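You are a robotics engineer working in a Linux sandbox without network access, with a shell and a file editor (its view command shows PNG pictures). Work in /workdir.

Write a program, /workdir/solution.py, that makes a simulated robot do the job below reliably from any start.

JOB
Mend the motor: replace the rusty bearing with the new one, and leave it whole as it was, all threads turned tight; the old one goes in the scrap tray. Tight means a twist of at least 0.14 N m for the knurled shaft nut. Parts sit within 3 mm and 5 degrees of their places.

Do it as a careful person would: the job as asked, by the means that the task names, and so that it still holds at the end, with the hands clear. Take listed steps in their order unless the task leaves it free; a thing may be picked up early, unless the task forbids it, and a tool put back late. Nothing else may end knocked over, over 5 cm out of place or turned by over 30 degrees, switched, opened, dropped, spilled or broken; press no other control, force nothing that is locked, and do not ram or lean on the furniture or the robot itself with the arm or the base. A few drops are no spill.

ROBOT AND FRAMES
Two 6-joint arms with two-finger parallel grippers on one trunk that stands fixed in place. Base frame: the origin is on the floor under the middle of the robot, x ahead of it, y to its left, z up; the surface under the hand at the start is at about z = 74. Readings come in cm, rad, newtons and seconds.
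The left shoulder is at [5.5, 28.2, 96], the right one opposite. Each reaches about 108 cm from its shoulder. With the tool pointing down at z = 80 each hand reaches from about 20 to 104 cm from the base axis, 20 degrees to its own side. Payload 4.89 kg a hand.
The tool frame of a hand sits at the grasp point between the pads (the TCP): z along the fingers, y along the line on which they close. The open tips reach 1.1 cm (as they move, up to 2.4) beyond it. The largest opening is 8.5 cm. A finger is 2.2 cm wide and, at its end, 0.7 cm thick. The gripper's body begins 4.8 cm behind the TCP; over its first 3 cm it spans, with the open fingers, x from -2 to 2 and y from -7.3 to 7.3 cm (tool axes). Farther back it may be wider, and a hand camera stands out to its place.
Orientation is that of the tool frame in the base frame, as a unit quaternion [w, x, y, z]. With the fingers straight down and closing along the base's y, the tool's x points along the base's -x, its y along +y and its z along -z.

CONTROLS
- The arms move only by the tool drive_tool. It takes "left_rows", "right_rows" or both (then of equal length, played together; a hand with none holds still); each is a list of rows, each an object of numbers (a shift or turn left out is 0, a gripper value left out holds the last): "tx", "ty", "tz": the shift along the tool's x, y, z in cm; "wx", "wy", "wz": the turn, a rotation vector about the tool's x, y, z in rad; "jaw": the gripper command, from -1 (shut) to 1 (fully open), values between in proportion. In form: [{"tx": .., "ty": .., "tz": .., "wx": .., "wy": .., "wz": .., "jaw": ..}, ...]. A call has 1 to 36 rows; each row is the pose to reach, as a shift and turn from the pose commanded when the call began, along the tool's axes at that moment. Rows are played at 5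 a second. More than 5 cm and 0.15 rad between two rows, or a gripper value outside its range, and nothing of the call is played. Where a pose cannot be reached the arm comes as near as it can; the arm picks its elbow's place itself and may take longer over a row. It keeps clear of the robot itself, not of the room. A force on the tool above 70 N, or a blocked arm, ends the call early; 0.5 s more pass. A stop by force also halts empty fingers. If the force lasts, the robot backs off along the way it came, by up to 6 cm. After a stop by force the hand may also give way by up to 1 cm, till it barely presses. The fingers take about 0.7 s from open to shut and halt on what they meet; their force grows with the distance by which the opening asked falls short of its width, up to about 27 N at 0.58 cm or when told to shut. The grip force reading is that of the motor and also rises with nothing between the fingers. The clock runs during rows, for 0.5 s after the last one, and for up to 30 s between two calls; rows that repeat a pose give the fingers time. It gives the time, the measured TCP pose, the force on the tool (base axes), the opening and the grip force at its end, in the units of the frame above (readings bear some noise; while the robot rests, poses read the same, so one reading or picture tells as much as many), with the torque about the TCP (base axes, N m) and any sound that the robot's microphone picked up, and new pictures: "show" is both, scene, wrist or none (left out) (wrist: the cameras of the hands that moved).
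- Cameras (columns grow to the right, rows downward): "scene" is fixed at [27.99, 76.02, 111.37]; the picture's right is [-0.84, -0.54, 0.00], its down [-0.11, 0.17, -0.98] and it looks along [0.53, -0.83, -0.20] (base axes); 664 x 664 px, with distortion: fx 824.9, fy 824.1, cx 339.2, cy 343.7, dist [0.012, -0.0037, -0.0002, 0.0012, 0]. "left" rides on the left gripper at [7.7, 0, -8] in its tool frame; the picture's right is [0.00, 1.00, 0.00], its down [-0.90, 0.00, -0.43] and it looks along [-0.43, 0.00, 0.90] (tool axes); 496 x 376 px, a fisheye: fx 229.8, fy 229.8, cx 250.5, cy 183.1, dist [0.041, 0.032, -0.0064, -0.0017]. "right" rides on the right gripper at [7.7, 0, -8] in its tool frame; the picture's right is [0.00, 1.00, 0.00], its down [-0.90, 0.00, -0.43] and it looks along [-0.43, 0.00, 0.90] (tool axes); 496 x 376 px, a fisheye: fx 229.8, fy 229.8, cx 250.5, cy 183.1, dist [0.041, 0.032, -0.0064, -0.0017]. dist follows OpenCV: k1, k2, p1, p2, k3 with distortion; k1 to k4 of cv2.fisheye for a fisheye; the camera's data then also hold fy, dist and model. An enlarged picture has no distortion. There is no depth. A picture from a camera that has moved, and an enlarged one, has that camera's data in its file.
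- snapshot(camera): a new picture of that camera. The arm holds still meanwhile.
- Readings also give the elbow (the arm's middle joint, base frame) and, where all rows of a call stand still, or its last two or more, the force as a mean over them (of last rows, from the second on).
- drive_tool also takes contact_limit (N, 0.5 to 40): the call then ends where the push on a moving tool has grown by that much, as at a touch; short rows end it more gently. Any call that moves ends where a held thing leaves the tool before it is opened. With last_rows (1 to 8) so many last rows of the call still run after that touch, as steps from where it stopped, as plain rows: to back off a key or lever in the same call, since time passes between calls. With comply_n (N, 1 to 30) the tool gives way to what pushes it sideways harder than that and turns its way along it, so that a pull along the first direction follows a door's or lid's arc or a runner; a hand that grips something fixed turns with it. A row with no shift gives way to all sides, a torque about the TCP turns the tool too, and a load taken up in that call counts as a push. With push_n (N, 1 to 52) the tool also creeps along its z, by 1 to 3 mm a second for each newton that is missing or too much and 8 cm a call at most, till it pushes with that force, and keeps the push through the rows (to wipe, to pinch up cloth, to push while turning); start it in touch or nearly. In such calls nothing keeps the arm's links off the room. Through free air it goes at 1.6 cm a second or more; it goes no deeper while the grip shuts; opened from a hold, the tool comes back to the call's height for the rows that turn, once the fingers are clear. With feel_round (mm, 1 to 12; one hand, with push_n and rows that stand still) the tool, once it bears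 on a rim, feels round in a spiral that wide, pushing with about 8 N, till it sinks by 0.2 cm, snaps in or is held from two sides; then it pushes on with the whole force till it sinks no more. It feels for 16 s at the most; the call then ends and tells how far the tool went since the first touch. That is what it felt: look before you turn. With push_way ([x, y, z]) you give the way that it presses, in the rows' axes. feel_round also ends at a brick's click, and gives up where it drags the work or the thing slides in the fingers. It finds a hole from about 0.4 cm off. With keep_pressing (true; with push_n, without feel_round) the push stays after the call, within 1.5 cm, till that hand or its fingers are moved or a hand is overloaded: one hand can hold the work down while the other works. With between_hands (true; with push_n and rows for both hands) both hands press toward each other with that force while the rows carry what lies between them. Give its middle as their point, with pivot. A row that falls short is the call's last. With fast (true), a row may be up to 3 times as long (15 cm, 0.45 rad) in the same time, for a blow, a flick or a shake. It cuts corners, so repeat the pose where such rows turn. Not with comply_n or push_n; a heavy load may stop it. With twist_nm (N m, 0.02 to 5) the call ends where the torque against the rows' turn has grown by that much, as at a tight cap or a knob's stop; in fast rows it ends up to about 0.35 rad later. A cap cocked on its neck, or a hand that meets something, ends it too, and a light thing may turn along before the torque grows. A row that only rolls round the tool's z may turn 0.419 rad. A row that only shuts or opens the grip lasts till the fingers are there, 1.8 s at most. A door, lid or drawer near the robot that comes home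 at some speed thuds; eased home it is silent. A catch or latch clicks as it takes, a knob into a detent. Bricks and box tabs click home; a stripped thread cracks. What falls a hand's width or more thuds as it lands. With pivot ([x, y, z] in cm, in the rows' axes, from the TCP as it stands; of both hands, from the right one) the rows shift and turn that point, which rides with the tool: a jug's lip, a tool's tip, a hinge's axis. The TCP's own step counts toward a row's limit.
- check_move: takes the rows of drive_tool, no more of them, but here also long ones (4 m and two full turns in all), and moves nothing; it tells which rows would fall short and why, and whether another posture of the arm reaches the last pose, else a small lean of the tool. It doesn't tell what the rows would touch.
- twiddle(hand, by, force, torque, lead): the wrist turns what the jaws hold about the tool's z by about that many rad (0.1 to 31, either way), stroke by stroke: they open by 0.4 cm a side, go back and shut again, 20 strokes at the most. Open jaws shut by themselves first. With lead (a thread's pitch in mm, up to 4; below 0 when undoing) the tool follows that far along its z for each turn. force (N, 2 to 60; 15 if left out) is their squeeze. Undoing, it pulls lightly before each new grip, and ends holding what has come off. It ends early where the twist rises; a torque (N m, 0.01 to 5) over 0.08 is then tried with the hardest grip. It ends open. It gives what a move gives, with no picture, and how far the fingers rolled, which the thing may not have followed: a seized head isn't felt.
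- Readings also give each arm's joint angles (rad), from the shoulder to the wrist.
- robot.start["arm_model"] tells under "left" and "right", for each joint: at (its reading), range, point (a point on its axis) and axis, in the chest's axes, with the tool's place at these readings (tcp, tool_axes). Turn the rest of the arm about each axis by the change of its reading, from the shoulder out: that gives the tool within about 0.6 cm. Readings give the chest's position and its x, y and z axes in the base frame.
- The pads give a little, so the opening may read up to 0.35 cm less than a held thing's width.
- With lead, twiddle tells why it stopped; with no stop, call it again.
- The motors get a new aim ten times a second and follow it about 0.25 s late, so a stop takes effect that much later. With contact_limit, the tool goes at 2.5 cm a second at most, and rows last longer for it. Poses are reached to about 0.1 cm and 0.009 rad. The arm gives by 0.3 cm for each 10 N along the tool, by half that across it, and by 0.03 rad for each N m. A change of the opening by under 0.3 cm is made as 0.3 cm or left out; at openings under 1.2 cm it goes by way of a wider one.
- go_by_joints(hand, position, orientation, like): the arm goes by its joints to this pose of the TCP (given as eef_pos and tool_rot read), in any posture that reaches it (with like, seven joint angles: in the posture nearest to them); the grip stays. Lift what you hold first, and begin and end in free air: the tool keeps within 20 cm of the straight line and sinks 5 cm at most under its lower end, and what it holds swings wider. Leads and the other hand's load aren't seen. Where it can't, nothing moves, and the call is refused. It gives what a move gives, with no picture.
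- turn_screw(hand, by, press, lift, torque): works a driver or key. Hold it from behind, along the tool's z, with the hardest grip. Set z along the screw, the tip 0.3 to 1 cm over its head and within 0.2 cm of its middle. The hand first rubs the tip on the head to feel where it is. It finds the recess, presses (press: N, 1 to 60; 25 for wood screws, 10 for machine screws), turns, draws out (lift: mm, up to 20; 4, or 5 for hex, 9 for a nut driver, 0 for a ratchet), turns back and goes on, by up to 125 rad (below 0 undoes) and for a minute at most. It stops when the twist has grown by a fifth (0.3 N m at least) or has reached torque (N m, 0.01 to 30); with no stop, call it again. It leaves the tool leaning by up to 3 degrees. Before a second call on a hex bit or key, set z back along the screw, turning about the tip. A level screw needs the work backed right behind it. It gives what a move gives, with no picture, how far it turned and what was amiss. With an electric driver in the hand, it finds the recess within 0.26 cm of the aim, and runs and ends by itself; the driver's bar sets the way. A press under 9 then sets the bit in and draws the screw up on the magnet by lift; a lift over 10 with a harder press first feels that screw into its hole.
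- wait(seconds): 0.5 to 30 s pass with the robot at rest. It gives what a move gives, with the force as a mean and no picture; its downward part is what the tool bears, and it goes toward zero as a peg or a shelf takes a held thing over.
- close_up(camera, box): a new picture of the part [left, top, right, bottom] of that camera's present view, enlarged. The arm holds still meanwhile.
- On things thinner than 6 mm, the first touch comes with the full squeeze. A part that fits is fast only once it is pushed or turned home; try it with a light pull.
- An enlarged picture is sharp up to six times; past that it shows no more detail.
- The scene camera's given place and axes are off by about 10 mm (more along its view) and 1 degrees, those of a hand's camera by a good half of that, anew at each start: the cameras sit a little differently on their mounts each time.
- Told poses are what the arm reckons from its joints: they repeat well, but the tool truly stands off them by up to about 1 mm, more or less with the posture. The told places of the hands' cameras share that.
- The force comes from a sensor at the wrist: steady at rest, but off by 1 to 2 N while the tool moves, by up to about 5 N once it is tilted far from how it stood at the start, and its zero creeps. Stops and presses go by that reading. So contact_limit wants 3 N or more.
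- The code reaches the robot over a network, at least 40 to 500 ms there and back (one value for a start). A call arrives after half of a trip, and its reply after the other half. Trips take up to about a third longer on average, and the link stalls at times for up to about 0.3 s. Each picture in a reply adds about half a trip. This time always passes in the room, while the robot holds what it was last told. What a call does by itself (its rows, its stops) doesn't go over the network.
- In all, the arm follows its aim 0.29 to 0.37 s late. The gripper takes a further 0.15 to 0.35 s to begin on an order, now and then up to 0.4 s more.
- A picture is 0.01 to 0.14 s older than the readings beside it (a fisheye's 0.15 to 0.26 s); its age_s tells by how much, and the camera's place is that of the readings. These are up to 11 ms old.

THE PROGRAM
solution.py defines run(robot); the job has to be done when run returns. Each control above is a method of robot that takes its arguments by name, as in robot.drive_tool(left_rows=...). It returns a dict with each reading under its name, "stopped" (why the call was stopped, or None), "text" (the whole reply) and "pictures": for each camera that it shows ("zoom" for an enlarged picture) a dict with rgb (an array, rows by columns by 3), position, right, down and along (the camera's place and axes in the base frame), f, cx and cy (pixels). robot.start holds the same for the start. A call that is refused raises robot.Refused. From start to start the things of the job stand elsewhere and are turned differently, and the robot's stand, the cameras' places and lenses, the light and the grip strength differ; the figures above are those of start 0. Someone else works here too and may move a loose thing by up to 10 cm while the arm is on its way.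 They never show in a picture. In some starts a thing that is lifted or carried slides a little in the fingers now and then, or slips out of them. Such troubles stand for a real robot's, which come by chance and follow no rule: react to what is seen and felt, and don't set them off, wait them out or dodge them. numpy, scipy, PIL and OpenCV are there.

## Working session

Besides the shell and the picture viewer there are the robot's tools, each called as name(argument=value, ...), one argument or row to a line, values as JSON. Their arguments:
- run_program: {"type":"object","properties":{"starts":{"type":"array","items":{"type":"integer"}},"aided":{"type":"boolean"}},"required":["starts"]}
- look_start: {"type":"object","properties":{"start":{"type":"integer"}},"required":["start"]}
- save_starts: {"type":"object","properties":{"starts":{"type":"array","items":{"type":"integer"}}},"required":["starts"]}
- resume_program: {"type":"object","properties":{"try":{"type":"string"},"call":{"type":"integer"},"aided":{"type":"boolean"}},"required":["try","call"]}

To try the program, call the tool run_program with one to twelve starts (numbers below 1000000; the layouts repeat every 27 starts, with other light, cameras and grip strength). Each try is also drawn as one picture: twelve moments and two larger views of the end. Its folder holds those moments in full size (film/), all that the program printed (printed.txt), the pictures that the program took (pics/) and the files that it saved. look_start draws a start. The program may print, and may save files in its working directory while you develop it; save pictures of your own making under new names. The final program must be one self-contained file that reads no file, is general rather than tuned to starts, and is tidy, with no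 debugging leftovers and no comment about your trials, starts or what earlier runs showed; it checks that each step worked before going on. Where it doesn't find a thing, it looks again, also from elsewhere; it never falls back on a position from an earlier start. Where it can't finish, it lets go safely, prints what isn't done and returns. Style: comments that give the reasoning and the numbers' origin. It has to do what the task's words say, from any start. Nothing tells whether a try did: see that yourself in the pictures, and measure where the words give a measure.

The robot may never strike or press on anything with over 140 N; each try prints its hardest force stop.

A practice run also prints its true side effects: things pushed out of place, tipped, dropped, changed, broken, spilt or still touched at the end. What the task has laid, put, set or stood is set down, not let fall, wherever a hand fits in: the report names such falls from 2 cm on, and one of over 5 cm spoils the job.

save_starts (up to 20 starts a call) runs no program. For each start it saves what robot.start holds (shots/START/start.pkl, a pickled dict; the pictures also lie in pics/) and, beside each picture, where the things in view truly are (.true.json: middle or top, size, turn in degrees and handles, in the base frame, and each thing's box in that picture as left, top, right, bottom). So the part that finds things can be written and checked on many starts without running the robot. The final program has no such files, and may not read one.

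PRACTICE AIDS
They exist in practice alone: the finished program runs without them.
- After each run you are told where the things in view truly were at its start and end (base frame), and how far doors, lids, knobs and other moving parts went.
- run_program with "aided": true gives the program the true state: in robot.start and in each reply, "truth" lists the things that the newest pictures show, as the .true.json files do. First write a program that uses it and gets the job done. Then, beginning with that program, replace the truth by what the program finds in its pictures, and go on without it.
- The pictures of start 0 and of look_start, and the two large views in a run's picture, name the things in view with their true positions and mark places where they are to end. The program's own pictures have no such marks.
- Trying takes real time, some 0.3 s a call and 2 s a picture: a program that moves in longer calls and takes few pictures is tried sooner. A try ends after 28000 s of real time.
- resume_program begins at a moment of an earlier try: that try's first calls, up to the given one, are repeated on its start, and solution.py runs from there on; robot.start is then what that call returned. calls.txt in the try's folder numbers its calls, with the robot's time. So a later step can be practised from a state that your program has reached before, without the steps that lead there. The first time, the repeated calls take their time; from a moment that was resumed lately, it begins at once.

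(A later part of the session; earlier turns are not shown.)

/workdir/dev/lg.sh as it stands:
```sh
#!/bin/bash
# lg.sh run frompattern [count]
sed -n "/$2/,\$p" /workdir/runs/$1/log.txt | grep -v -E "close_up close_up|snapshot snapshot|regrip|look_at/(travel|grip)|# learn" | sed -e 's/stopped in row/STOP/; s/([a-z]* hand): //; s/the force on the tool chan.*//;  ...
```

run_program(
  starts=[108,109,110,111,112,113,114,115],
  aided=true,
)

```text
start 108: the program ran to its end; ended at 331 s after 172 calls; force stops 0; side effects: none; picture: runs/016_start108/film.png
truly, at the start (base frame, cm): new bearing middle [73.2, 7.2, 74.5], turned -152.0 degrees; motor bell middle [75.5, 17.5, 80.0], turned -90.0 degrees; long propeller middle [75.5, 17.5, 82.4], turned -90.0 degrees; knurled shaft nut middle [75.5, 17.5, 83.7], turned -90.0 degrees; spinner cap middle [75.5, 17.5, 85.6], turned -90.0 degrees; mend scrap top [75.5, -12.5, 74.4], turned -90.0 degrees; round cell middle [59.5, -36.5, 78.1], turned 90.0 degrees; round cell middle [64.5, -36.5, 78.1], turned 90.0 degrees; scrap tray middle [75.5, -12.5, 75.4], turned -90.0 degrees; round cell middle [59.5, -41.5, 78.1], turned 90.0 degrees
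truly, at the end (base frame, cm): new bearing middle [73.1, 5.1, 74.5], turned -179.0 degrees; motor bell middle [80.2, 12.0, 76.6], turned -33.0 degrees; long propeller middle [63.6, 17.5, 74.6], turned -99.0 degrees; knurled shaft nut middle [72.5, 10.5, 74.7], turned -69.0 degrees; spinner cap middle [71.1, 28.1, 75.1], turned -99.0 degrees; rusty bearing middle [75.5, 17.5, 80.7], turned -90.0 degrees; mend scrap top [75.5, -12.5, 74.4], turned -90.0 degrees; motor leaflet middle [90.4, 17.4, 88.2], turned -90.0 degrees; round cell middle [59.5, -41.5, 78.1], turned 90.0 degrees; scrap tray middle [75.5, -12.5, 75.4], turned -90.0 degrees; round cell middle [59.5, -46.5, 78.1], turned 90.0 degrees; round cell middle [59.5, -36.5, 78.1], turned 90.0 degrees; round cell middle [59.5, -51.5, 78.1], turned 90.0 degrees; round cell middle [64.5, -41.5, 78.1], turned 90.0 degrees; round cell middle [64.5, -46.5, 78.1], turned 90.0 degrees; round cell middle [64.5, -36.5, 78.1], turned 90.0 degrees
Trying again: the shaft nut slipped out of the fingers.
Trying again: the propeller slipped out of the fingers.
Trying again: the motor bell slipped out of the fingers.
asps(part, pose), key=lambda option: option[0])
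  File "solution.py", line 1147, in grasps
    lines += [(heading(pose.axis) + np.pi / 2, part.height, 6)] * (on_side and part is not CAP)
             ~~~~~~~~~~~~~~~~~~~~~~~~~~~~~~~~~~~~~~~~~~~~~~~~~~~^~~~~~~~~~~~~~~~~~~~~~~~~~~~~~~
TypeError: can't multiply sequence by non-int of type 'numpy.bool'

calls 172 clock 330.9 real 404

start 109: the program ran to its end; ended at 433 s after 213 calls; force stops 0; side effects: mend nut on the floor; picture: runs/016_start109/film.png
truly, at the start (base frame, cm): new bearing middle [70.3, -1.6, 74.5], turned -51.0 degrees; motor bell middle [80.5, 2.5, 80.0], turned -90.0 degrees; long propeller middle [80.5, 2.5, 82.4], turned -90.0 degrees; knurled shaft nut middle [80.5, 2.5, 83.7], turned -90.0 degrees; spinner cap middle [80.5, 2.5, 85.6], turned -90.0 degrees; mend scrap top [80.5, -27.5, 74.4], turned -90.0 degrees; round cell middle [64.5, -51.5, 78.1], turned 90.0 degrees; round cell middle [69.5, -51.5, 78.1], turned 90.0 degrees; round cell middle [64.5, -56.5, 78.1], turned 90.0 degrees; scrap tray middle [80.5, -27.5, 75.4], turned -90.0 degrees; round cell middle [69.5, -56.5, 78.1], turned 90.0 degrees; round cell middle [64.5, -61.5, 78.1], turned 90.0 degrees
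truly, at the end (base frame, cm): new bearing middle [70.3, -1.6, 74.5], turned -51.0 degrees; motor bell middle [80.5, 2.5, 80.0], turned -90.0 degrees; long propeller middle [80.5, 2.5, 82.4], turned -90.0 degrees; spinner cap middle [74.4, -6.4, 75.1], turned -91.0 degrees; mend scrap top [80.5, -27.5, 74.4], turned -90.0 degrees; round cell middle [64.5, -51.5, 78.1], turned 90.0 degrees; round cell middle [64.5, -56.5, 78.1], turned 90.0 degrees; round cell middle [69.5, -51.5, 78.1], turned 90.0 degrees; round cell middle [64.5, -61.5, 78.1], turned 90.0 degrees; round cell middle [69.5, -56.5, 78.1], turned 90.0 degrees; red tape gun middle [59.8, 62.2, 76.9], turned 5.0 degrees; cell holder middle [67.0, -59.0, 75.1], turned -90.0 degrees; round cell middle [69.5, -61.5, 78.1], turned 90.0 degrees; round cell middle [64.5, -66.5, 78.1], turned 90.0 degrees; round cell middle [69.5, -66.5, 78.1], turned 90.0 degrees; scrap tray middle [80.5, -27.5, 75.4], turned -90.0 degrees
Trying again: the spinner cap slipped out of the fingers.
Trying again: the shaft nut slipped out of the fingers.
Giving up: the shaft nut is nowhere to be seen within reach. Not done: take off the shaft nut; take off the propeller; take off the motor bell; put the rusty bearing in the tray; put on the new bearing; put on the motor bell; put on the propeller; put on the shaft nut; put on the spinner cap; set the propeller as it was
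calls 213 clock 432.8 real 514

start 110: the program ran to its end; ended at 809 s after 425 calls; force stops 0; side effects: none; picture: runs/016_start110/film.png
truly, at the start (base frame, cm): new bearing middle [69.8, -4.8, 74.5], turned 16.0 degrees; motor bell middle [80.5, 17.5, 80.0], turned -90.0 degrees; long propeller middle [80.5, 17.5, 82.4], turned -90.0 degrees; knurled shaft nut middle [80.5, 17.5, 83.7], turned -90.0 degrees; spinner cap middle [80.5, 17.5, 85.6], turned -90.0 degrees; mend scrap top [82.8, -1.5, 74.4], turned -19.0 degrees; round cell middle [64.5, -36.5, 78.1], turned 90.0 degrees; round cell middle [69.5, -36.5, 78.1], turned 90.0 degrees
truly, at the end (base frame, cm): new bearing middle [69.8, -4.8, 74.5], turned 16.0 degrees; motor bell middle [80.5, 17.5, 80.0], turned -90.0 degrees; long propeller middle [80.5, 17.5, 82.4], turned -90.0 degrees; knurled shaft nut middle [80.5, 17.5, 83.7], turned -90.0 degrees; spinner cap middle [80.5, 17.5, 85.6], turned -90.0 degrees; mend scrap top [82.8, -1.5, 74.4], turned -19.0 degrees; round cell middle [64.5, -41.5, 78.1], turned 90.0 degrees; round cell middle [64.5, -46.5, 78.1], turned 90.0 degrees; round cell middle [64.5, -36.5, 78.1], turned 90.0 degrees; round cell middle [64.5, -51.5, 78.1], turned 90.0 degrees; round cell middle [69.5, -41.5, 78.1], turned 90.0 degrees; round cell middle [69.5, -46.5, 78.1], turned 90.0 degrees; round cell middle [69.5, -36.5, 78.1], turned 90.0 degrees; cell holder middle [67.0, -44.0, 75.1], turned -90.0 degrees; round cell middle [69.5, -51.5, 78.1], turned 90.0 degrees; link frame middle [80.5, -44.0, 74.8], turned -90.0 degrees
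Trying again: the views of the cap do not agree.
Trying again: the views of the cap do not agree.
Trying again: the views of the cap do not agree.
Trying again: the views of the cap do not agree.
Trying again: the views of the cap do not agree.
Trying again: the views of the cap do not agree.
Trying again: the views of the cap do not agree.
Trying again: the views of the cap do not agree.
Trying again: the views of the cap do not agree.
Trying again: the views of the cap do not agree.
Trying again: the views of the cap do not agree.
Trying again: the views of the cap do not agree.
Trying again: the views of the cap do not agree.
Trying again: the views of the cap do not agree.
Giving up: the views of the cap do not agree. Not done: find the motor, the new bearing and the tray; take off the spinner cap; take off the shaft nut; take off the propeller; take off the motor bell; put the rusty bearing in the tray; put on the new bearing; put on the motor bell; put on the propeller; put on the shaft nut; put on the spinner cap; set the propeller as it was
calls 425 clock 809.0 real 777

start 111: the program ran to its end; ended at 446 s after 209 calls; force stops 0; side effects: none; picture: runs/016_start111/film.png
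truly, at the start (base frame, cm): new bearing middle [77.0, 9.3, 74.5], turned 160.0 degrees; motor bell middle [85.5, 22.5, 80.0], turned -90.0 degrees; long propeller middle [85.5, 22.5, 82.4], turned -90.0 degrees; knurled shaft nut middle [85.5, 22.5, 83.7], turned -90.0 degrees; spinner cap middle [85.5, 22.5, 85.6], turned -90.0 degrees; mend scrap top [85.5, -7.5, 74.4], turned -90.0 degrees; round cell middle [69.5, -31.5, 78.1], turned 90.0 degrees; round cell middle [74.5, -31.5, 78.1], turned 90.0 degrees
truly, at the end (base frame, cm): new bearing middle [77.0, 9.3, 74.5], turned 160.0 degrees; motor bell middle [85.5, 22.5, 80.0], turned -90.0 degrees; long propeller middle [85.5, 22.5, 82.4], turned -85.0 degrees; knurled shaft nut middle [76.2, 28.7, 75.4], turned -30.0 degrees; spinner cap middle [81.9, 30.9, 75.1], turned -90.0 degrees; mend scrap top [85.5, -7.5, 74.4], turned -90.0 degrees; round cell middle [69.5, -41.5, 78.1], turned 90.0 degrees; round cell middle [69.5, -46.5, 78.1], turned 90.0 degrees; round cell middle [69.5, -36.5, 78.1], turned 90.0 degrees; round cell middle [69.5, -31.5, 78.1], turned 90.0 degrees; round cell middle [74.5, -41.5, 78.1], turned 90.0 degrees; round cell middle [74.5, -46.5, 78.1], turned 90.0 degrees; round cell middle [74.5, -36.5, 78.1], turned 90.0 degrees; cell holder middle [72.0, -39.0, 75.1], turned -90.0 degrees; round cell middle [74.5, -31.5, 78.1], turned 90.0 degrees
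Trying again: the spinner cap slipped out of the fingers.
Trying again: the shaft nut slipped out of the fingers.
Giving up: the shaft nut is nowhere to be seen within reach. Not done: take off the shaft nut; take off the propeller; take off the motor bell; put the rusty bearing in the tray; put on the new bearing; put on the motor bell; put on the propeller; put on the shaft nut; put on the spinner cap; set the propeller as it was
calls 209 clock 446.3 real 552

start 112: the program ran to its end; ended at 427 s after 200 calls; force stops 0; side effects: none; picture: runs/016_start112/film.png
truly, at the start (base frame, cm): new bearing middle [81.5, 19.4, 74.5], turned -77.0 degrees; motor bell middle [85.5, 7.5, 80.0], turned -90.0 degrees; long propeller middle [85.5, 7.5, 82.4], turned -90.0 degrees; knurled shaft nut middle [85.5, 7.5, 83.7], turned -90.0 degrees; spinner cap middle [85.5, 7.5, 85.6], turned -90.0 degrees; mend scrap top [74.7, -13.4, 74.4], turned 159.0 degrees; scrap tray middle [74.7, -13.4, 75.4], turned 159.0 degrees; round cell middle [69.5, -46.5, 78.1], turned 90.0 degrees; round cell middle [74.5, -46.5, 78.1], turned 90.0 degrees
truly, at the end (base frame, cm): new bearing middle [81.0, 12.9, 75.1], turned -142.0 degrees; motor bell middle [85.5, 25.5, 75.8], turned -90.0 degrees; long propeller middle [76.5, 16.5, 74.6], turned -80.0 degrees; knurled shaft nut middle [76.5, 1.5, 74.7], turned -113.0 degrees; spinner cap middle [80.9, -3.0, 75.1], turned -90.0 degrees; rusty bearing middle [75.1, -14.1, 74.9], turned -7.0 degrees; mend scrap top [74.7, -13.4, 74.4], turned 159.0 degrees; motor leaflet middle [102.9, 12.0, 88.2], turned -98.0 degrees; scrap tray middle [74.7, -13.4, 75.4], turned 159.0 degrees; round cell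 middle [69.5, -46.5, 78.1], turned 90.0 degrees; round cell middle [69.5, -51.5, 78.1], turned 90.0 degrees; round cell middle [69.5, -56.5, 78.1], turned 90.0 degrees; round cell middle [74.5, -46.5, 78.1], turned 90.0 degrees; round cell middle [74.5, -51.5, 78.1], turned 90.0 degrees; round cell middle [69.5, -61.5, 78.1], turned 90.0 degrees; cell holder middle [72.0, -54.0, 75.1], turned -90.0 degrees
Trying again: the rusty bearing slipped out of the fingers.
Trying again: the new bearing slipped out of the fingers.
asps(part, pose), key=lambda option: option[0])
  File "solution.py", line 1147, in grasps
    lines += [(heading(pose.axis) + np.pi / 2, part.height, 6)] * (on_side and part is not CAP)
             ~~~~~~~~~~~~~~~~~~~~~~~~~~~~~~~~~~~~~~~~~~~~~~~~~~~^~~~~~~~~~~~~~~~~~~~~~~~~~~~~~~
TypeError: can't multiply sequence by non-int of type 'numpy.bool'

calls 200 clock 426.6 real 494

start 113: the program ran to its end; ended at 502 s after 230 calls; force stops 0; side effects: none; picture: runs/016_start113/film.png
truly, at the start (base frame, cm): new bearing middle [90.0, 9.2, 74.5], turned -20.0 degrees; motor bell middle [85.5, 22.5, 80.0], turned -90.0 degrees; long propeller middle [85.5, 22.5, 82.4], turned -90.0 degrees; knurled shaft nut middle [85.5, 22.5, 83.7], turned -90.0 degrees; spinner cap middle [85.5, 22.5, 85.6], turned -90.0 degrees; mend scrap top [85.5, -7.5, 74.4], turned -90.0 degrees; round cell middle [69.5, -31.5, 78.1], turned 90.0 degrees; round cell middle [74.5, -31.5, 78.1], turned 90.0 degrees; round cell middle [69.5, -36.5, 78.1], turned 90.0 degrees; round cell middle [74.5, -36.5, 78.1], turned 90.0 degrees; round cell middle [69.5, -41.5, 78.1], turned 90.0 degrees; scrap tray middle [85.5, -7.5, 75.4], turned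 -90.0 degrees
truly, at the end (base frame, cm): new bearing middle [90.0, 9.2, 74.5], turned -20.0 degrees; motor bell middle [85.5, 22.5, 80.0], turned -90.0 degrees; long propeller middle [78.3, 17.6, 74.6], turned -98.0 degrees; knurled shaft nut middle [90.0, 34.4, 74.7], turned 177.0 degrees; spinner cap middle [81.0, 12.0, 75.1], turned -90.0 degrees; mend scrap top [85.5, -7.5, 74.4], turned -90.0 degrees; round cell middle [69.5, -41.5, 78.1], turned 90.0 degrees; round cell middle [69.5, -46.5, 78.1], turned 90.0 degrees; round cell middle [69.5, -36.5, 78.1], turned 90.0 degrees; round cell middle [69.5, -31.5, 78.1], turned 90.0 degrees; round cell middle [74.5, -41.5, 78.1], turned 90.0 degrees; round cell middle [74.5, -46.5, 78.1], turned 90.0 degrees; round cell middle [74.5, -36.5, 78.1], turned 90.0 degrees; cell holder middle [72.0, -39.0, 75.1], turned -90.0 degrees; round cell middle [74.5, -31.5, 78.1], turned 90.0 degrees
Trying again: the shaft nut slipped out of the fingers.
Trying again: the shaft nut slipped out of the fingers.
Trying again: the propeller slipped out of the fingers.
Trying again: the fingers met something on their way to the propeller.
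Trying again: the fingers met something on their way to the propeller.
Trying again: the fingers met something on their way to the propeller.
Trying again: the fingers met something on their way to the propeller.
Trying again: the fingers met something on their way to the propeller.
Trying again: the fingers met something on their way to the propeller.
Trying again: the fingers met something on their way to the propeller.
Trying again: the fingers met something on their way to the propeller.
Trying again: the fingers met something on their way to the propeller.
Trying again: the fingers met something on their way to the propeller.
Trying again: the fingers met something on their way to the propeller.
Trying again: the fingers met something on their way to the propeller.
Trying again: the fingers met something on their way to the propeller.
Giving up: the fingers met something on their way to the propeller. Not done: take off the propeller; take off the motor bell; put the rusty bearing in the tray; put on the new bearing; put on the motor bell; put on the propeller; put on the shaft nut; put on the spinner cap; set the propeller as it was
calls 230 clock 502.2 real 536

start 114: the program ran to its end; ended at 743 s after 361 calls; force stops 0; side effects: none; picture: runs/016_start114/film.png
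truly, at the start (base frame, cm): new bearing middle [71.7, 7.3, 74.5], turned -154.0 degrees; motor bell middle [80.5, 7.5, 80.0], turned -90.0 degrees; long propeller middle [80.5, 7.5, 82.4], turned -90.0 degrees; knurled shaft nut middle [80.5, 7.5, 83.7], turned -90.0 degrees; spinner cap middle [80.5, 7.5, 85.6], turned -90.0 degrees; mend scrap top [72.4, -16.0, 74.4], turned -142.0 degrees; round cell middle [64.5, -46.5, 78.1], turned 90.0 degrees
truly, at the end (base frame, cm): new bearing middle [80.5, 7.5, 80.7], turned -159.0 degrees; motor bell middle [80.5, 7.5, 80.0], turned -90.0 degrees; long propeller middle [80.5, 7.5, 82.4], turned -90.0 degrees; knurled shaft nut middle [80.5, 7.5, 83.7], turned 141.0 degrees; spinner cap middle [80.5, 7.5, 85.6], turned -91.0 degrees; rusty bearing middle [72.4, -17.0, 74.9], turned -90.0 degrees; mend scrap top [72.4, -16.0, 74.4], turned -142.0 degrees; round cell middle [64.5, -46.5, 78.1], turned 90.0 degrees; round cell middle [64.5, -51.5, 78.1], turned 90.0 degrees; round cell middle [69.5, -46.5, 78.1], turned 90.0 degrees; round cell middle [64.5, -56.5, 78.1], turned 90.0 degrees; round cell middle [69.5, -51.5, 78.1], turned 90.0 degrees; round cell middle [69.5, -56.5, 78.1], turned 90.0 degrees; round cell middle [64.5, -61.5, 78.1], turned 90.0 degrees; cell holder middle [67.0, -54.0, 75.1], turned -90.0 degrees; red tape gun middle [59.9, 67.2, 76.9], turned 5.0 degrees
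Trying again: the shaft nut slipped out of the fingers.
Trying again: the motor bell slipped out of the fingers.
Trying again: the new bearing slipped out of the fingers.
calls 361 clock 742.9 real 853

start 115: the program ran to its end; ended at 524 s after 255 calls; force stops 0; side effects: mend bearing on the floor; picture: runs/016_start115/film.png
truly, at the start (base frame, cm): new bearing middle [67.1, 14.4, 74.5], turned -168.0 degrees; motor bell middle [75.5, 7.5, 80.0], turned -90.0 degrees; long propeller middle [75.5, 7.5, 82.4], turned -90.0 degrees; knurled shaft nut middle [75.5, 7.5, 83.7], turned -90.0 degrees; spinner cap middle [75.5, 7.5, 85.6], turned -90.0 degrees; mend scrap top [65.5, -14.2, 74.4], turned -33.0 degrees; scrap tray middle [65.5, -14.2, 75.4], turned -33.0 degrees; round cell middle [59.5, -46.5, 78.1], turned 90.0 degrees; round cell middle [64.5, -46.5, 78.1], turned 90.0 degrees; round cell middle [59.5, -51.5, 78.1], turned 90.0 degrees; round cell middle [64.5, -51.5, 78.1], turned 90.0 degrees; round cell middle [59.5, -56.5, 78.1], turned 90.0 degrees; round cell middle [64.5, -56.5, 78.1], turned 90.0 degrees; cell holder middle [62.0, -54.0, 75.1], turned -90.0 degrees
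truly, at the end (base frame, cm): motor bell middle [72.4, 31.5, 75.8], turned -90.0 degrees; long propeller middle [71.1, 22.2, 74.6], turned -160.0 degrees; knurled shaft nut middle [79.9, -3.1, 74.7], turned -112.0 degrees; spinner cap middle [70.9, -2.9, 75.1], turned -90.0 degrees; rusty bearing middle [66.1, -14.4, 74.9], turned -99.0 degrees; mend scrap top [65.5, -14.2, 74.4], turned -33.0 degrees; round cell middle [59.5, -46.5, 78.1], turned 90.0 degrees; round cell middle [59.5, -51.5, 78.1], turned 90.0 degrees; round cell middle [64.5, -46.5, 78.1], turned 90.0 degrees; round cell middle [64.5, -51.5, 78.1], turned 90.0 degrees; round cell middle [59.5, -56.5, 78.1], turned 90.0 degrees; round cell middle [64.5, -56.5, 78.1], turned 90.0 degrees; cell holder middle [62.0, -54.0, 75.1], turned -90.0 degrees; round cell middle [59.5, -61.5, 78.1], turned 90.0 degrees; round cell middle [64.5, -61.5, 78.1], turned 90.0 degrees; link frame middle [75.5, -54.0, 74.8], turned -90.0 degrees
Trying again: the propeller slipped out of the fingers.
Trying again: the rusty bearing slipped out of the fingers.
Trying again: the new bearing slipped out of the fingers.
Giving up: the new bearing is nowhere to be seen within reach. Not done: put on the new bearing; put on the motor bell; put on the propeller; put on the shaft nut; put on the spinner cap; set the propeller as it was
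calls 255 clock 523.9 real 592
```

```bash
cd /workdir; dev/lg.sh 016_start110 "# feel_bench" 48 150
```

```text
 # feel_bench 0.2s 73.98155012284421
17 [38] l get_bearings/overview/travel n11 p[74.5 17.99 97.96] t-0.01 w2.48 g0.1 
18 [40] l get_bearings/overview/grip n1 p[74.5 18. 97.96] t0.0 w8.53 g0.1 
 fit spinner cap n1 q0.69 [79.88 18.07 84.79] lean 5
21 [42] l get_bearings/calibrate/travel n6 p[75.01 26.13 98.64] f[-0. -1. 0.] t-0.01 w8.53 g0.1 
 fit spinner cap n1 q0.86 [80.39 18.05 84.07] lean 1
23 [45] l get_bearings/calibrate/travel n9 p[74.98 10.06 98.55] t0.01 w8.53 g0.0 
 fit spinner cap n1 q0.88 [80.4 18.13 83.98] lean 1
25 [49] l get_bearings/calibrate/travel n15 p[79.84 17.14 92.64] a[ 1.45 0. -0. ] f[ 1. -1. 0.] t0.02 w8.53 g0.0 
 fit spinner cap n1 q0.84 [79.83 17.49 84.07] lean 1
27 [55] l get_bearings/calibrate/travel n24 p[79.93 18.9 92.65] a[-1.22 0. -0. ] f[ 1. -0. 0.] t0.0 w8.53 g0.1 
28 [57] l get_bearings/calibrate/travel n3 p[79.85 19.04 92.62] a[-1.45 0. -0. ] t0.0 w8.53 g0.1 
 fit spinner cap n1 q0.54 [80.93 18.91 86.27] lean 3
30 [61] l get_bearings/calibrate/travel n14 p[78.95 18.1 92.69] t0.0 w8.53 g0.0 
 fit spinner cap n1 q0.90 [80.45 18.08 84.07] lean 1
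 # calibrate 0.8s None true [80.5, 17.5, 85.6] tilt 0 fix [0. 0. 0.] [0. 0. 0.]
>>>> Trying again: the views of the cap do not agree.
32 [64] l get_bearings/overview/travel n12 p[ 70.02 18.01 105.98] a[-0. 0. 0.01] t-0.01 w8.53 g0.0 
 # find_plate 0.2s [79.5 18. 0. ]
34 [67] l get_bearings/overview/travel n9 p[ 76.59 30.08 104.03] f[-1. -0. 0.] t0.0 w8.53 g0.1 
36 [71] l get_bearings/overview/travel n13 p[ 76.37 3.98 104.03] t0.01 w8.53 g0.0 
 # find_leaflet 0.0s (array([91.5, 18. , 0. ]), 0) true []
38 [73] l get_bearings/feel_bench/grip n1 p[ 76.37 3.98 104.03] a[-0. 0. 0.01] t0.01 w2.48 g0.1 
39 [78] l get_bearings/feel_bench/travel n17 p[78.15 36.03 92.09] t0.01 w2.48 g0.0 
40 [80] l get_bearings/feel_bench/travel n6 p[77.96 35.95 81.03] f[ 0. -0. 1.] t0.03 w2.48 g0.1 
41 [82] l get_bearings/feel_bench/lower n3 {'cl': 5} p[78. 35.96 76.91] f[-0. -0. 1.] t0.01 w2.48 g0.0 
42 [85] l get_bearings/feel_bench/lower n15 {'cl': 3} p[78.02 35.95 76.39] f[ 0. -1. 1.] t0.01 w2.48 g0.1 STOP 8 
43 [86] l get_bearings/feel_bench/shift n2 p[78. 35.95 76.9 ] f[-0. -1. -1.] t-0.01 w2.48 g0.2 
44 [88] l get_bearings/feel_bench/lower n15 {'cl': 3} p[78. 35.97 76.38] t0.01 w2.48 g0.1 STOP 8 
45 [89] l get_bearings/feel_bench/shift n2 p[78. 35.96 76.9 ] f[-0. 0. -1.] t0.0 w2.48 g0.1 
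46 [91] l get_bearings/feel_bench/shift n7 p[78.06 36. 91.85] f[-0. -1. -0.] t-0.01 w2.48 g0.1 
 # feel_bench 0.2s 73.9765501228442
47 [94] l get_bearings/overview/travel n11 p[74.41 18.08 97.98] t0.0 w2.48 g0.1 
48 [96] l get_bearings/overview/grip n1 p[74.41 18.08 98. ] t0.0 w8.53 g0.1 
 fit spinner cap n1 q0.69 [79.88 18.09 84.8 ] lean 5
51 [99] l get_bearings/calibrate/travel n6 p[75.03 26.09 98.59] f[-0. -1. 0.] t0.0 w8.53 g0.0 
 fit spinner cap n1 q0.86 [80.38 18.05 84.08] lean 1
53 [102] l get_bearings/calibrate/travel n9 p[74.95 10.06 98.66] t0.0 w8.53 g0.2 
 fit spinner cap n1 q0.90 [80.4 18.12 83.98] lean 1
55 [106] l get_bearings/calibrate/travel n15 p[79.87 17.1 92.69] a[1.45 0. 0. ] t0.01 w8.53 g0.2 
 fit spinner cap n1 q0.84 [79.83 17.5 84.08] lean 1
57 [112] l get_bearings/calibrate/travel n24 p[79.92 18.91 92.61] a[-1.22 -0. -0. ] f[ 0. -1. -0.] t0.0 w8.53 g0.0 
58 [113] l get_bearings/calibrate/travel n3 p[79.86 19.11 92.62] a[-1.45 0. -0. ] f[-0. -1. -0.] t0.0 w8.53 g0.1 
 fit spinner cap n1 q0.53 [80.92 18.93 86.27] lean 3
60 [117] l get_bearings/calibrate/travel n14 p[78.95 18.09 92.64] a[-0.01 0. -0. ] t0.02 w8.53 g0.1 
 fit spinner cap n1 q0.42 [79.45 18.12 85.34] lean 1
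 # calibrate 0.9s None true [80.5, 17.5, 85.6] tilt 0 fix [0. 0. 0.] [0. 0. 0.]
>>>> Trying again: the views of the cap do not agree.
```

```bash
cd /workdir; for r in 108 109 111 112 113 114 115; do echo == $r; grep -B1 -A0 "INJECTED" runs/016_start$r/log.txt | grep -v -e '^--' | cut -c1-120 | paste - - | sed 's/  */ /g; s/f\[.*>>>>//' ; grep -A8 "INJECTED" runs/016_start$r/log.txt | grep -c zzz; grep "# inspect" runs/016_start$r/log.txt | grep -E "None|lean [0-9][0-9]|ttilt [1-9]" | cut -c1-170 | head -6; done
```

```text
== 108
111 [203] l park/set_down/travel n10 p[68.08 10.08 80.82] a[-0. -0.01 -0. ]  INJECTED DROP shaft nut
128 [234] l park/set_down/travel n7 p[66.14 18.95 85.42] a[-1.73 -0. -0.01]  INJECTED DROP propeller
161 [314] l park/set_down/travel n8 p[72.28 8.28 86.79] a[-0. 0. -0.01]  INJECTED DROP motor bell
0
   # inspect 3.6s propeller mid [68.2  18.36 74.8 ] lean 12 yaw 81.6 ERR [0.1  0.06 0.  ] ttilt 11 tyaw -99.0
   # inspect 2.0s motor bell mid [80.34 12.16 76.63] lean 160 yaw -13.6 ERR [0.14 0.16 0.03] ttilt 161 tyaw -33.0
== 109
49 [87] l park/set_down/travel n3 p[79.24 0.72 91.24] a[ 0.01 0. -0. ]  INJECTED DROP spinner cap
160 [321] l park/set_down/travel n6 p[75.64 9.8 86.57] a[-0. -0. -0.]  INJECTED DROP shaft nut
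0
   # inspect 0.0s spinner cap None true [80.5, 2.6, 85.8] tilt 0
   # inspect 1.7s spinner cap None true [80.5, 2.6, 85.8] tilt 0
   # inspect 2.7s spinner cap None true [80.5, 2.6, 85.8] tilt 0
   # inspect 0.0s shaft nut None true [-90.7, 10.6, 0.7] tilt 180
   # inspect 3.0s shaft nut None true [-90.7, 10.6, 0.7] tilt 180
   # inspect 0.0s shaft nut None true [-90.7, 10.6, 0.7] tilt 180
== 111
48 [93] l park/set_down/travel n10 p[81.24 32.29 84.37] a[-0. -0. 0.]  INJECTED DROP spinner cap
113 [225] l park/set_down/travel n6 p[88.39 31.1 88.18] a[ 0. -0. -0.]  INJECTED DROP shaft nut
0
   # inspect 1.6s shaft nut None true [88.9, 30.9, 74.7] tilt 180
   # inspect 1.7s shaft nut mid [88.87 30.87 74.66] lean 180 yaw 0.1 ERR [-0.03 -0.03 -0.04] ttilt 180 tyaw -26.0
   # inspect 1.3s shaft nut None true [76.2, 28.7, 75.4] tilt 90
   # inspect 1.5s shaft nut None true [76.2, 28.7, 75.4] tilt 90
   # inspect 3.0s shaft nut None true [76.2, 28.7, 75.4] tilt 90
   # inspect 3.5s shaft nut None true [76.2, 28.7, 75.4] tilt 90
== 112
157 [342] l scrap/set_down/travel n4 p[82.61 1.72 89.95] a[-0. -0. 0.01]  INJECTED DROP rusty bearing
187 [404] l put_on/mount/travel n13 p[85.51 7.5 89.76] a[ 0. -0. 0.]  INJECTED DROP new bearing
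0
   # inspect 0.5s rusty bearing mid [77.16  5.58 74.42] lean 0 yaw -35.5 ERR [-0.04  0.08 -0.08] ttilt 180 tyaw -7.0
   # inspect 0.4s new bearing None true [81.0, 12.9, 75.1] tilt 28
   # inspect 1.7s new bearing mid [80.95 12.93 75.05] lean 29 yaw 0.4 ERR [-0.05  0.03 -0.05] ttilt 28 tyaw -142.0
== 113
113 [224] l park/set_down/travel n5 p[82.63 29.52 89.02] a[-0. -0.01 0. ]  INJECTED DROP shaft nut
155 [299] l park/set_down/travel n7 p[77.46 17.14 85.38] a[-1.73 0. 0. ]  INJECTED DROP propeller
0
== 114
111 [220] l park/set_down/travel n3 p[79.03 3.96 89.94] a[ 0.01 -0. -0. ]  INJECTED DROP shaft nut
161 [326] l park/set_down/travel n11 p[86.04 18.26 83.34] a[ 0. -0. 0.]  INJECTED DROP motor bell
205 [410] l put_on/mount/travel n7 p[76.12 7.44 90.2 ] a[0. 0. 0.01]  INJECTED DROP new bearing
0
   # inspect 2.1s new bearing None true [73.6, 7.4, 74.5] tilt 0
== 115
126 [250] l park/set_down/travel n3 p[75.11 11.43 90.14] a[-1.57 -0. -0. ]  INJECTED DROP propeller
171 [352] l scrap/set_down/travel n13 p[68.24 -9.71 81.48] a[-0. 0. 0.]  INJECTED DROP rusty bearing
200 [408] l put_on/mount/travel n10 p[75.49 7.56 90.04] a[-0. 0.01 -0. ]  INJECTED DROP new bearing
0
   # inspect 0.4s new bearing None true [28.5, -35.7, 0.5] tilt 180
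   # inspect 1.7s new bearing None true [28.5, -35.7, 0.5] tilt 180
```

```bash
cd /workdir; dev/lg.sh 016_start109 "INJECTED DROP spinner" 62 150; echo ======; dev/lg.sh 016_start111 "INJECTED DROP shaft" 62 150
```

```text
>>>> INJECTED DROP spinner cap
50 [89] l park/set_down/travel n1 p[79.25 0.72 91.24] a[ 0.01 0. -0. ] f[0. 0. 1.] t0.01 w1.06 g0.1 
>>>> Trying again: the spinner cap slipped out of the fingers.
51 [90] l recover wait n0 {'seconds': 1} p[79.25 0.72 91.24] a[ 0.01 0. -0. ] t0.01 w1.06 g0.1 
52 [92] l recover/grip n1 p[79.24 0.72 91.24] a[ 0.01 0. -0. ] f[0. 0. 1.] t0.01 w3.61 g0.1 
>>>> Looking for the spinner cap.
53 [93] l search/overview/travel n4 p[76.23 0.69 93. ] f[0. 0. 1.] t-0.01 w3.61 g0.0 
54 [95] l search/overview/grip n1 p[76.24 0.68 92.99] f[0. 0. 1.] t0.0 w8.51 g0.1 
 # suspects 0.0s [[89.5, 4.5, 75.1], [85.5, -35.5, 75.1], [80.5, -35.5, 75.1], [75.0, -27.5, 75.1], [103.0, 0.0, 75.1]]
 fit spinner cap n118 q0.71 [88.34 4.59 75.92] lean 53
 # inspect 0.0s spinner cap None true [80.5, 2.6, 85.8] tilt 0
57 [101] l search/overview/travel n14 p[79.21 0.68 93.02] a[-1.5 -0. 0. ] f[-1. 0. 0.] t0.02 w8.51 g0.0 
 # suspects 0.0s [[77.5, 3.5, 75.1], [75.5, -23.5, 75.1], [86.5, -24.0, 75.1], [75.5, -26.0, 75.1], [79.5, -23.5, 75.1], [99.5, -2.0, 75.1], [81.5, 0.
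 fit spinner cap n118 q0.48 [77.22 2.46 75.63] lean 98
 fit spinner cap n118 q0.44 [77.29 1.61 77.64] lean 161
 fit spinner cap n118 q0.41 [77.56 4.37 80.09] lean 95
 fit spinner cap n118 q0.32 [77.61 2.92 82.43] lean 131
 fit spinner cap n118 q0.53 [ 75.1 -20.73 75.94] lean 51
 fit spinner cap n118 q0.39 [ 75.31 -21.89 77.65] lean 105
61 [113] l use/withdraw/travel n24 p[ 52.55 38.68 103.64] a[-0.13 0. -0. ] t0.02 w8.51 g0.1 
62 [114] l use/withdraw/travel n3 p[ 50.06 42.04 103.94] a[ 0. -0. 0.01] t0.01 w8.51 g0.0 
63 [119] r inspect/overview/travel n18 p[ 75.83 -21.29 89.99] f[-0. -1. -0.] t0.02 w8.51 g0.0 
65 [122] r inspect/calibrate/travel n7 p[ 70.11 -12.72 88.94] f[-1. -1. -0.] t0.02 w8.51 g0.0 
 fit spinner cap n1 q0.21 [ 74.31 -22.13 77.21] lean 52
67 [124] r inspect/calibrate/travel n9 p[ 70.1 -28.76 88.98] f[ 0. 0. -1.] t0.01 w8.51 g0.1 
 fit spinner cap n1 q0.38 [ 75.86 -21.58 77.12] lean 52
69 [129] r inspect/calibrate/travel n15 p[ 74.97 -21.75 82.93] a[ 1.45 -0. -0.01] t0.03 w8.51 g0.0 
 fit spinner cap n1 q0.27 [ 74.97 -21.41 76.81] lean 52
71 [135] r inspect/calibrate/travel n24 p[ 74.96 -19.8 82.89] a[-1.22 -0.01 0. ] f[-0. -1. -1.] t0.01 w8.51 g0.0 
72 [136] r inspect/calibrate/travel n3 p[ 74.95 -19.81 83.03] a[-1.45 -0. -0.01] f[-0. -1. -0.] t0.01 w8.51 g0.0 
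 fit spinner cap n1 q0.26 [ 75.51 -23.51 75.95] lean 51
74 [140] r inspect/calibrate/travel n14 p[ 74.09 -20.65 82.89] f[-1. -0. 0.] t0.0 w8.51 g0.1 
 fit spinner cap n1 q0.30 [ 76.43 -21.69 76.49] lean 52
 # calibrate 1.1s None true [80.5, 2.6, 85.8] tilt 0 fix [0. 0. 0.] [0. 0. 0.]
 # inspect 1.7s spinner cap None true [80.5, 2.6, 85.8] tilt 0
76 [146] r use/withdraw/travel n24 p[ 56.47 -36.38 99.72] f[ 0. -0. -2.] t0.0 w8.51 g0.1 
77 [149] r use/withdraw/travel n8 p[ 50. -41.94 104.04] t0.01 w8.51 g0.1 
78 [155] l search/overview/travel n24 p[79.04 0.69 93.2 ] a[ 1.49 -0. -0.01] t0.02 w8.51 g0.1 
79 [156] l search/overview/travel n2 p[79.33 0.68 92.99] a[ 1.5 -0.01 -0. ] f[-0. 0. 1.] t0.02 w8.51 g0.0 
 # suspects 0.0s [[77.5, 3.0, 75.1], [83.5, 2.0, 75.1], [76.5, 6.0, 75.1], [85.0, 4.5, 75.1], [99.5, 2.5, 75.1]]
 fit spinner cap n118 q0.15 [77.16 2.73 75.4 ] lean 97
 fit spinner cap n118 q0.00 
 fit spinner cap n118 q0.00 
 fit spinner cap n118 q0.19 [77.98 -2.31 82.19] lean 97
 fit spinner cap n118 q0.16 [83.62 1.88 75.4 ] lean 102
 fit spinner cap n118 q0.19 [83.16 3.32 77.53] lean 102
 fit spinner cap n118 q0.56 [82.57 2.82 80.19] lean 102
 fit spinner cap n118 q0.15 [81.74 1.22 83.24] lean 17
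 fit spinner cap n1 q0.17 [83.06 1.99 80.32] lean 97
 fit spinner cap n118 q0.14 [83.67 5.23 75.45] lean 97
 fit spinner cap n118 q0.00 
 fit spinner cap n118 q0.10 [83.2 1.88 80.12] lean 113
 fit spinner cap n118 q0.15 [82.04 1.45 83. ] lean 66
 # inspect 2.7s spinner cap None true [80.5, 2.6, 85.8] tilt 0
85 [171] l search/overview/travel n15 p[ 68.06 -18.25 100.05] t0.0 w8.51 g0.1 
 # suspects 0.0s [[91.0, 13.5, 75.1], [80.0, -22.0, 75.1], [83.0, -22.0, 75.1], [84.5, -32.0, 75.1], [88.0, 10.5, 75.1]]
 fit spinner cap n118 q0.43 [89.85 11.9 75.37] lean 127
 fit spinner cap n118 q0.85 [80.94 3.07 85.2 ] lean 3
 fit spinner cap n1 q0.90 [80.5 2.52 85.62] lean 3
 fit spinner cap n1 q0.85 [80.5 2.49 85.58] lean 2
 # inspect 1.0s spinner cap mid [80.48 2.52 85.63] lean 2 yaw -3.5 ERR [-0.02 -0.08 -0.17] ttilt 0 tyaw -90.0
92 [183] l take/reach_shaft/grip n1 p[80.53 2.5 92.82] a[-1. -0. 0.] f[0. 0. 1.] t0.02 w3.65 g0.2 
======
>>>> INJECTED DROP shaft nut
114 [227] l park/set_down/travel n1 p[88.4 31.14 88.16] t0.01 w1.88 g0.2 
>>>> Trying again: the shaft nut slipped out of the fingers.
115 [228] l recover wait n0 {'seconds': 1} p[88.4 31.14 88.16] f[-0. -1. -0.] t0.01 w1.88 g0.1 
116 [230] l recover/grip n1 p[88.4 31.14 88.16] f[-1. -1. -0.] t0.01 w4.4 g0.0 
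>>>> Looking for the shaft nut.
117 [232] l search/overview/travel n5 p[85.36 31.16 92.95] a[-0.01 -0.01 0.01] f[ 1. -1. -0.] t0.01 w4.4 g0.0 
118 [234] l search/overview/grip n1 p[85.36 31.15 92.94] a[-0.01 -0.01 0.01] f[ 1. -1. -1.] t0.01 w8.53 g0.0 
 # suspects 0.0s [[92.5, 66.0, 75.3], [79.5, 66.0, 75.3], [85.0, 66.0, 75.3], [88.0, 31.0, 75.3]]
 fit shaft nut n118 q0.38 [91.64 66.53 75.59] lean 147
 fit shaft nut n118 q0.33 [79.23 64.89 75.68] lean 47
 fit shaft nut n118 q0.33 [82.83 65.22 75.54] lean 42
 fit shaft nut n118 q0.03 [89.85 32.04 75.67] lean 90
 fit shaft nut n118 q0.40 [86.32 30.21 82.67] lean 107
 fit shaft nut n118 q0.28 [84.89 30.54 84.97] lean 70
 fit shaft nut n1 q0.17 [85.51 22.44 83.68] lean 0
125 [245] l search/overview/travel n14 p[88.44 31.07 92.99] a[-1.5 0. 0.01] t0.0 w8.53 g0.0 
 # suspects 0.0s [[89.0, 31.0, 75.3], [65.5, 45.5, 75.3], [65.5, 10.0, 75.3], [65.5, 22.0, 75.3], [65.5, 36.0, 75.3], [84.5, 15.5, 75.3], [98.5, 7.5, 
 fit shaft nut n118 q0.62 [88.83 30.61 73.97] lean 16
 fit shaft nut n118 q0.51 [66.68 46.93 75.65] lean 50
 fit shaft nut n118 q0.58 [68.96 11.9 77.01] lean 90
 fit shaft nut n1 q0.01 [70.21 13.44 77.14] lean 90
 fit shaft nut n118 q0.06 [71.06 12.6 75.8 ] lean 74
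 # inspect 1.6s shaft nut None true [88.9, 30.9, 74.7] tilt 180
132 [260] l search/overview/travel n20 p[88.37 31.1 93.08] a[ 1.5 -0. -0. ] f[-1. -1. -1.] t0.0 w8.53 g0.1 
 # suspects 0.0s [[89.0, 30.5, 75.3], [65.5, 16.0, 75.3], [111.5, 46.5, 75.3], [65.5, 27.5, 75.3], [65.5, 23.5, 75.3], [85.5, 17.0, 75.3], [84.0, 33.0
 fit shaft nut n118 q0.72 [88.91 30.86 74.61] lean 179
 fit shaft nut n1 q0.73 [88.87 30.86 74.64] lean 180
 fit shaft nut n1 q0.69 [88.88 30.9 74.6 ] lean 180
 # inspect 1.7s shaft nut mid [88.87 30.87 74.66] lean 180 yaw 0.1 ERR [-0.03 -0.03 -0.04] ttilt 180 tyaw -26.0
 # plan_grasp 0.2s [89.14 31.34 76.7 ] [-2.09 -0.45 0. ] ((3.0), (3.8))
139 [277] l take/pick/grip n1 p[88.71 28.39 85.38] a[ 1.5 -0. -0. ] t0.01 w3.84 g0.0 
140 [283] l take/pick/travel n24 p[89.6 31.42 86.38] a[-0.82 -0.29 0. ] f[-1. -0. -1.] t0.05 w3.84 g0.1 
141 [287] l take/pick/travel n14 p[90.14 32.97 85.7 ] a[-2.1 -0.45 -0. ] f[ 0. -1. -1.] t-0.04 w3.84 g0.0 
142 [290] l take/pick/travel n3 {'cl': 6} p[90.08 33.05 80.76] a[-2.1 -0.45 -0. ] f[ 0. -1. -0.] t-0.06 w3.84 g0.0 
143 [293] l take_off/take/pick n3 {'cl': 5} p[89.12 31.31 76.73] a[-2.09 -0.45 0. ] f[-0. -1. -1.] t-0.02 w3.84 g0.0 
144 [294] l pick/close_on/grip n1 p[89.14 31.31 76.76] a[-2.09 -0.45 0. ] f[ 0. -1. -0.] t-0.03 w3.0 g33.1 
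145 [297] l take_off/take/pick n3 {'cl': 15} p[90.12 33.03 80.69] a[-2.09 -0.45 0. ] f[-0. -2. -1.] t-0.06 w3.0 g32.9 
 # plan_rest 0.1s [75.47 26.63 76.03] [-2.09 1.1 0. ]
146 [302] l park/set_down/travel n19 p[75.49 26.7 79.98] a[-2.09 1.1 -0. ] t-0.03 w3.0 g33.6 
 fit shaft nut n1 q0.30 [76.49 28.42 79.33] lean 91
 fit shaft nut n1 q0.18 [77.13 29.45 77.87] lean 81
 fit shaft nut n25 q0.39 [76.73 28.91 78.78] lean 26
148 [304] l park/set_down/check_load n1 p[75.49 26.7 79.99] a[-2.09 1.1 -0. ] t-0.01 w3.0 g32.8 
 # check_load 0.6s False held [ 0.15 -0. 1.49] mid [76.54 28.51 79.44] lean 91 yaw -29.6 ERR [ 0.04 0.01 -0.06] ttilt 91 tyaw -30.0
149 [306] l park/set_down/lower n3 {'cl': 5} p[75.5 26.7 76.54] a[-2.09 1.1 -0. ] f[-1. 0. -0.] t-0.1 w3.0 g33.5 
150 [309] l park/set_down/lower n15 {'cl': 3} p[75.51 26.69 76.04] a[-2.1 1.1 0. ] f[-1. -0. 0.] t-0.07 w3.0 g33.1 STOP 8 
151 [310] l set_down/release/grip n1 p[75.51 26.69 76.04] a[-2.09 1.1 -0. ] f[-1. 0. 0.] t-0.04 w4.16 g0.0 
 fit shaft nut n1 q0.09 [76.6 29.38 75.29] lean 93
 fit shaft nut n118 q0.35 [76.22 28.72 75.24] lean 23
 # inspect 1.3s shaft nut None true [76.2, 28.7, 75.4] tilt 90
>>>> Looking for the shaft nut.
155 [322] l search/overview/travel n20 p[73.18 27.95 92.93] a[-0. -0.01 -0.01] f[-1. 0. -0.] t0.0 w4.48 g0.1 
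156 [324] l search/overview/grip n1 p[73.18 27.95 92.93] a[-0.01 -0.01 -0.01] f[-1. 0. -1.] t0.01 w8.48 g0.1 
 # suspects 0.0s [[97.0, -1.5, 75.3], [69.5, 65.5, 75.3], [76.5, 28.5, 75.3], [96.5, 35.5, 75.3], [81.0, 65.5, 75.3], [96.0, 31.5, 75.3], [97.0, 13.0,
 fit shaft nut n118 q0.49 [98.9 -1.14 75.82] lean 62
 fit shaft nut n118 q0.42 [68.1 65.11 75.83] lean 135
 fit shaft nut n118 q0.54 [76.2 28.9 75.7] lean 90
 fit shaft nut n1 q0.29 [76.37 28.96 75.36] lean 91
 fit shaft nut n118 q0.36 [76.43 29.1 74.67] lean 16
 # inspect 1.5s shaft nut None true [76.2, 28.7, 75.4] tilt 90
163 [338] l search/overview/travel n24 p[76.18 27.9 93.02] a[-1.5 0. 0. ] t0.0 w8.48 g0.1 
```

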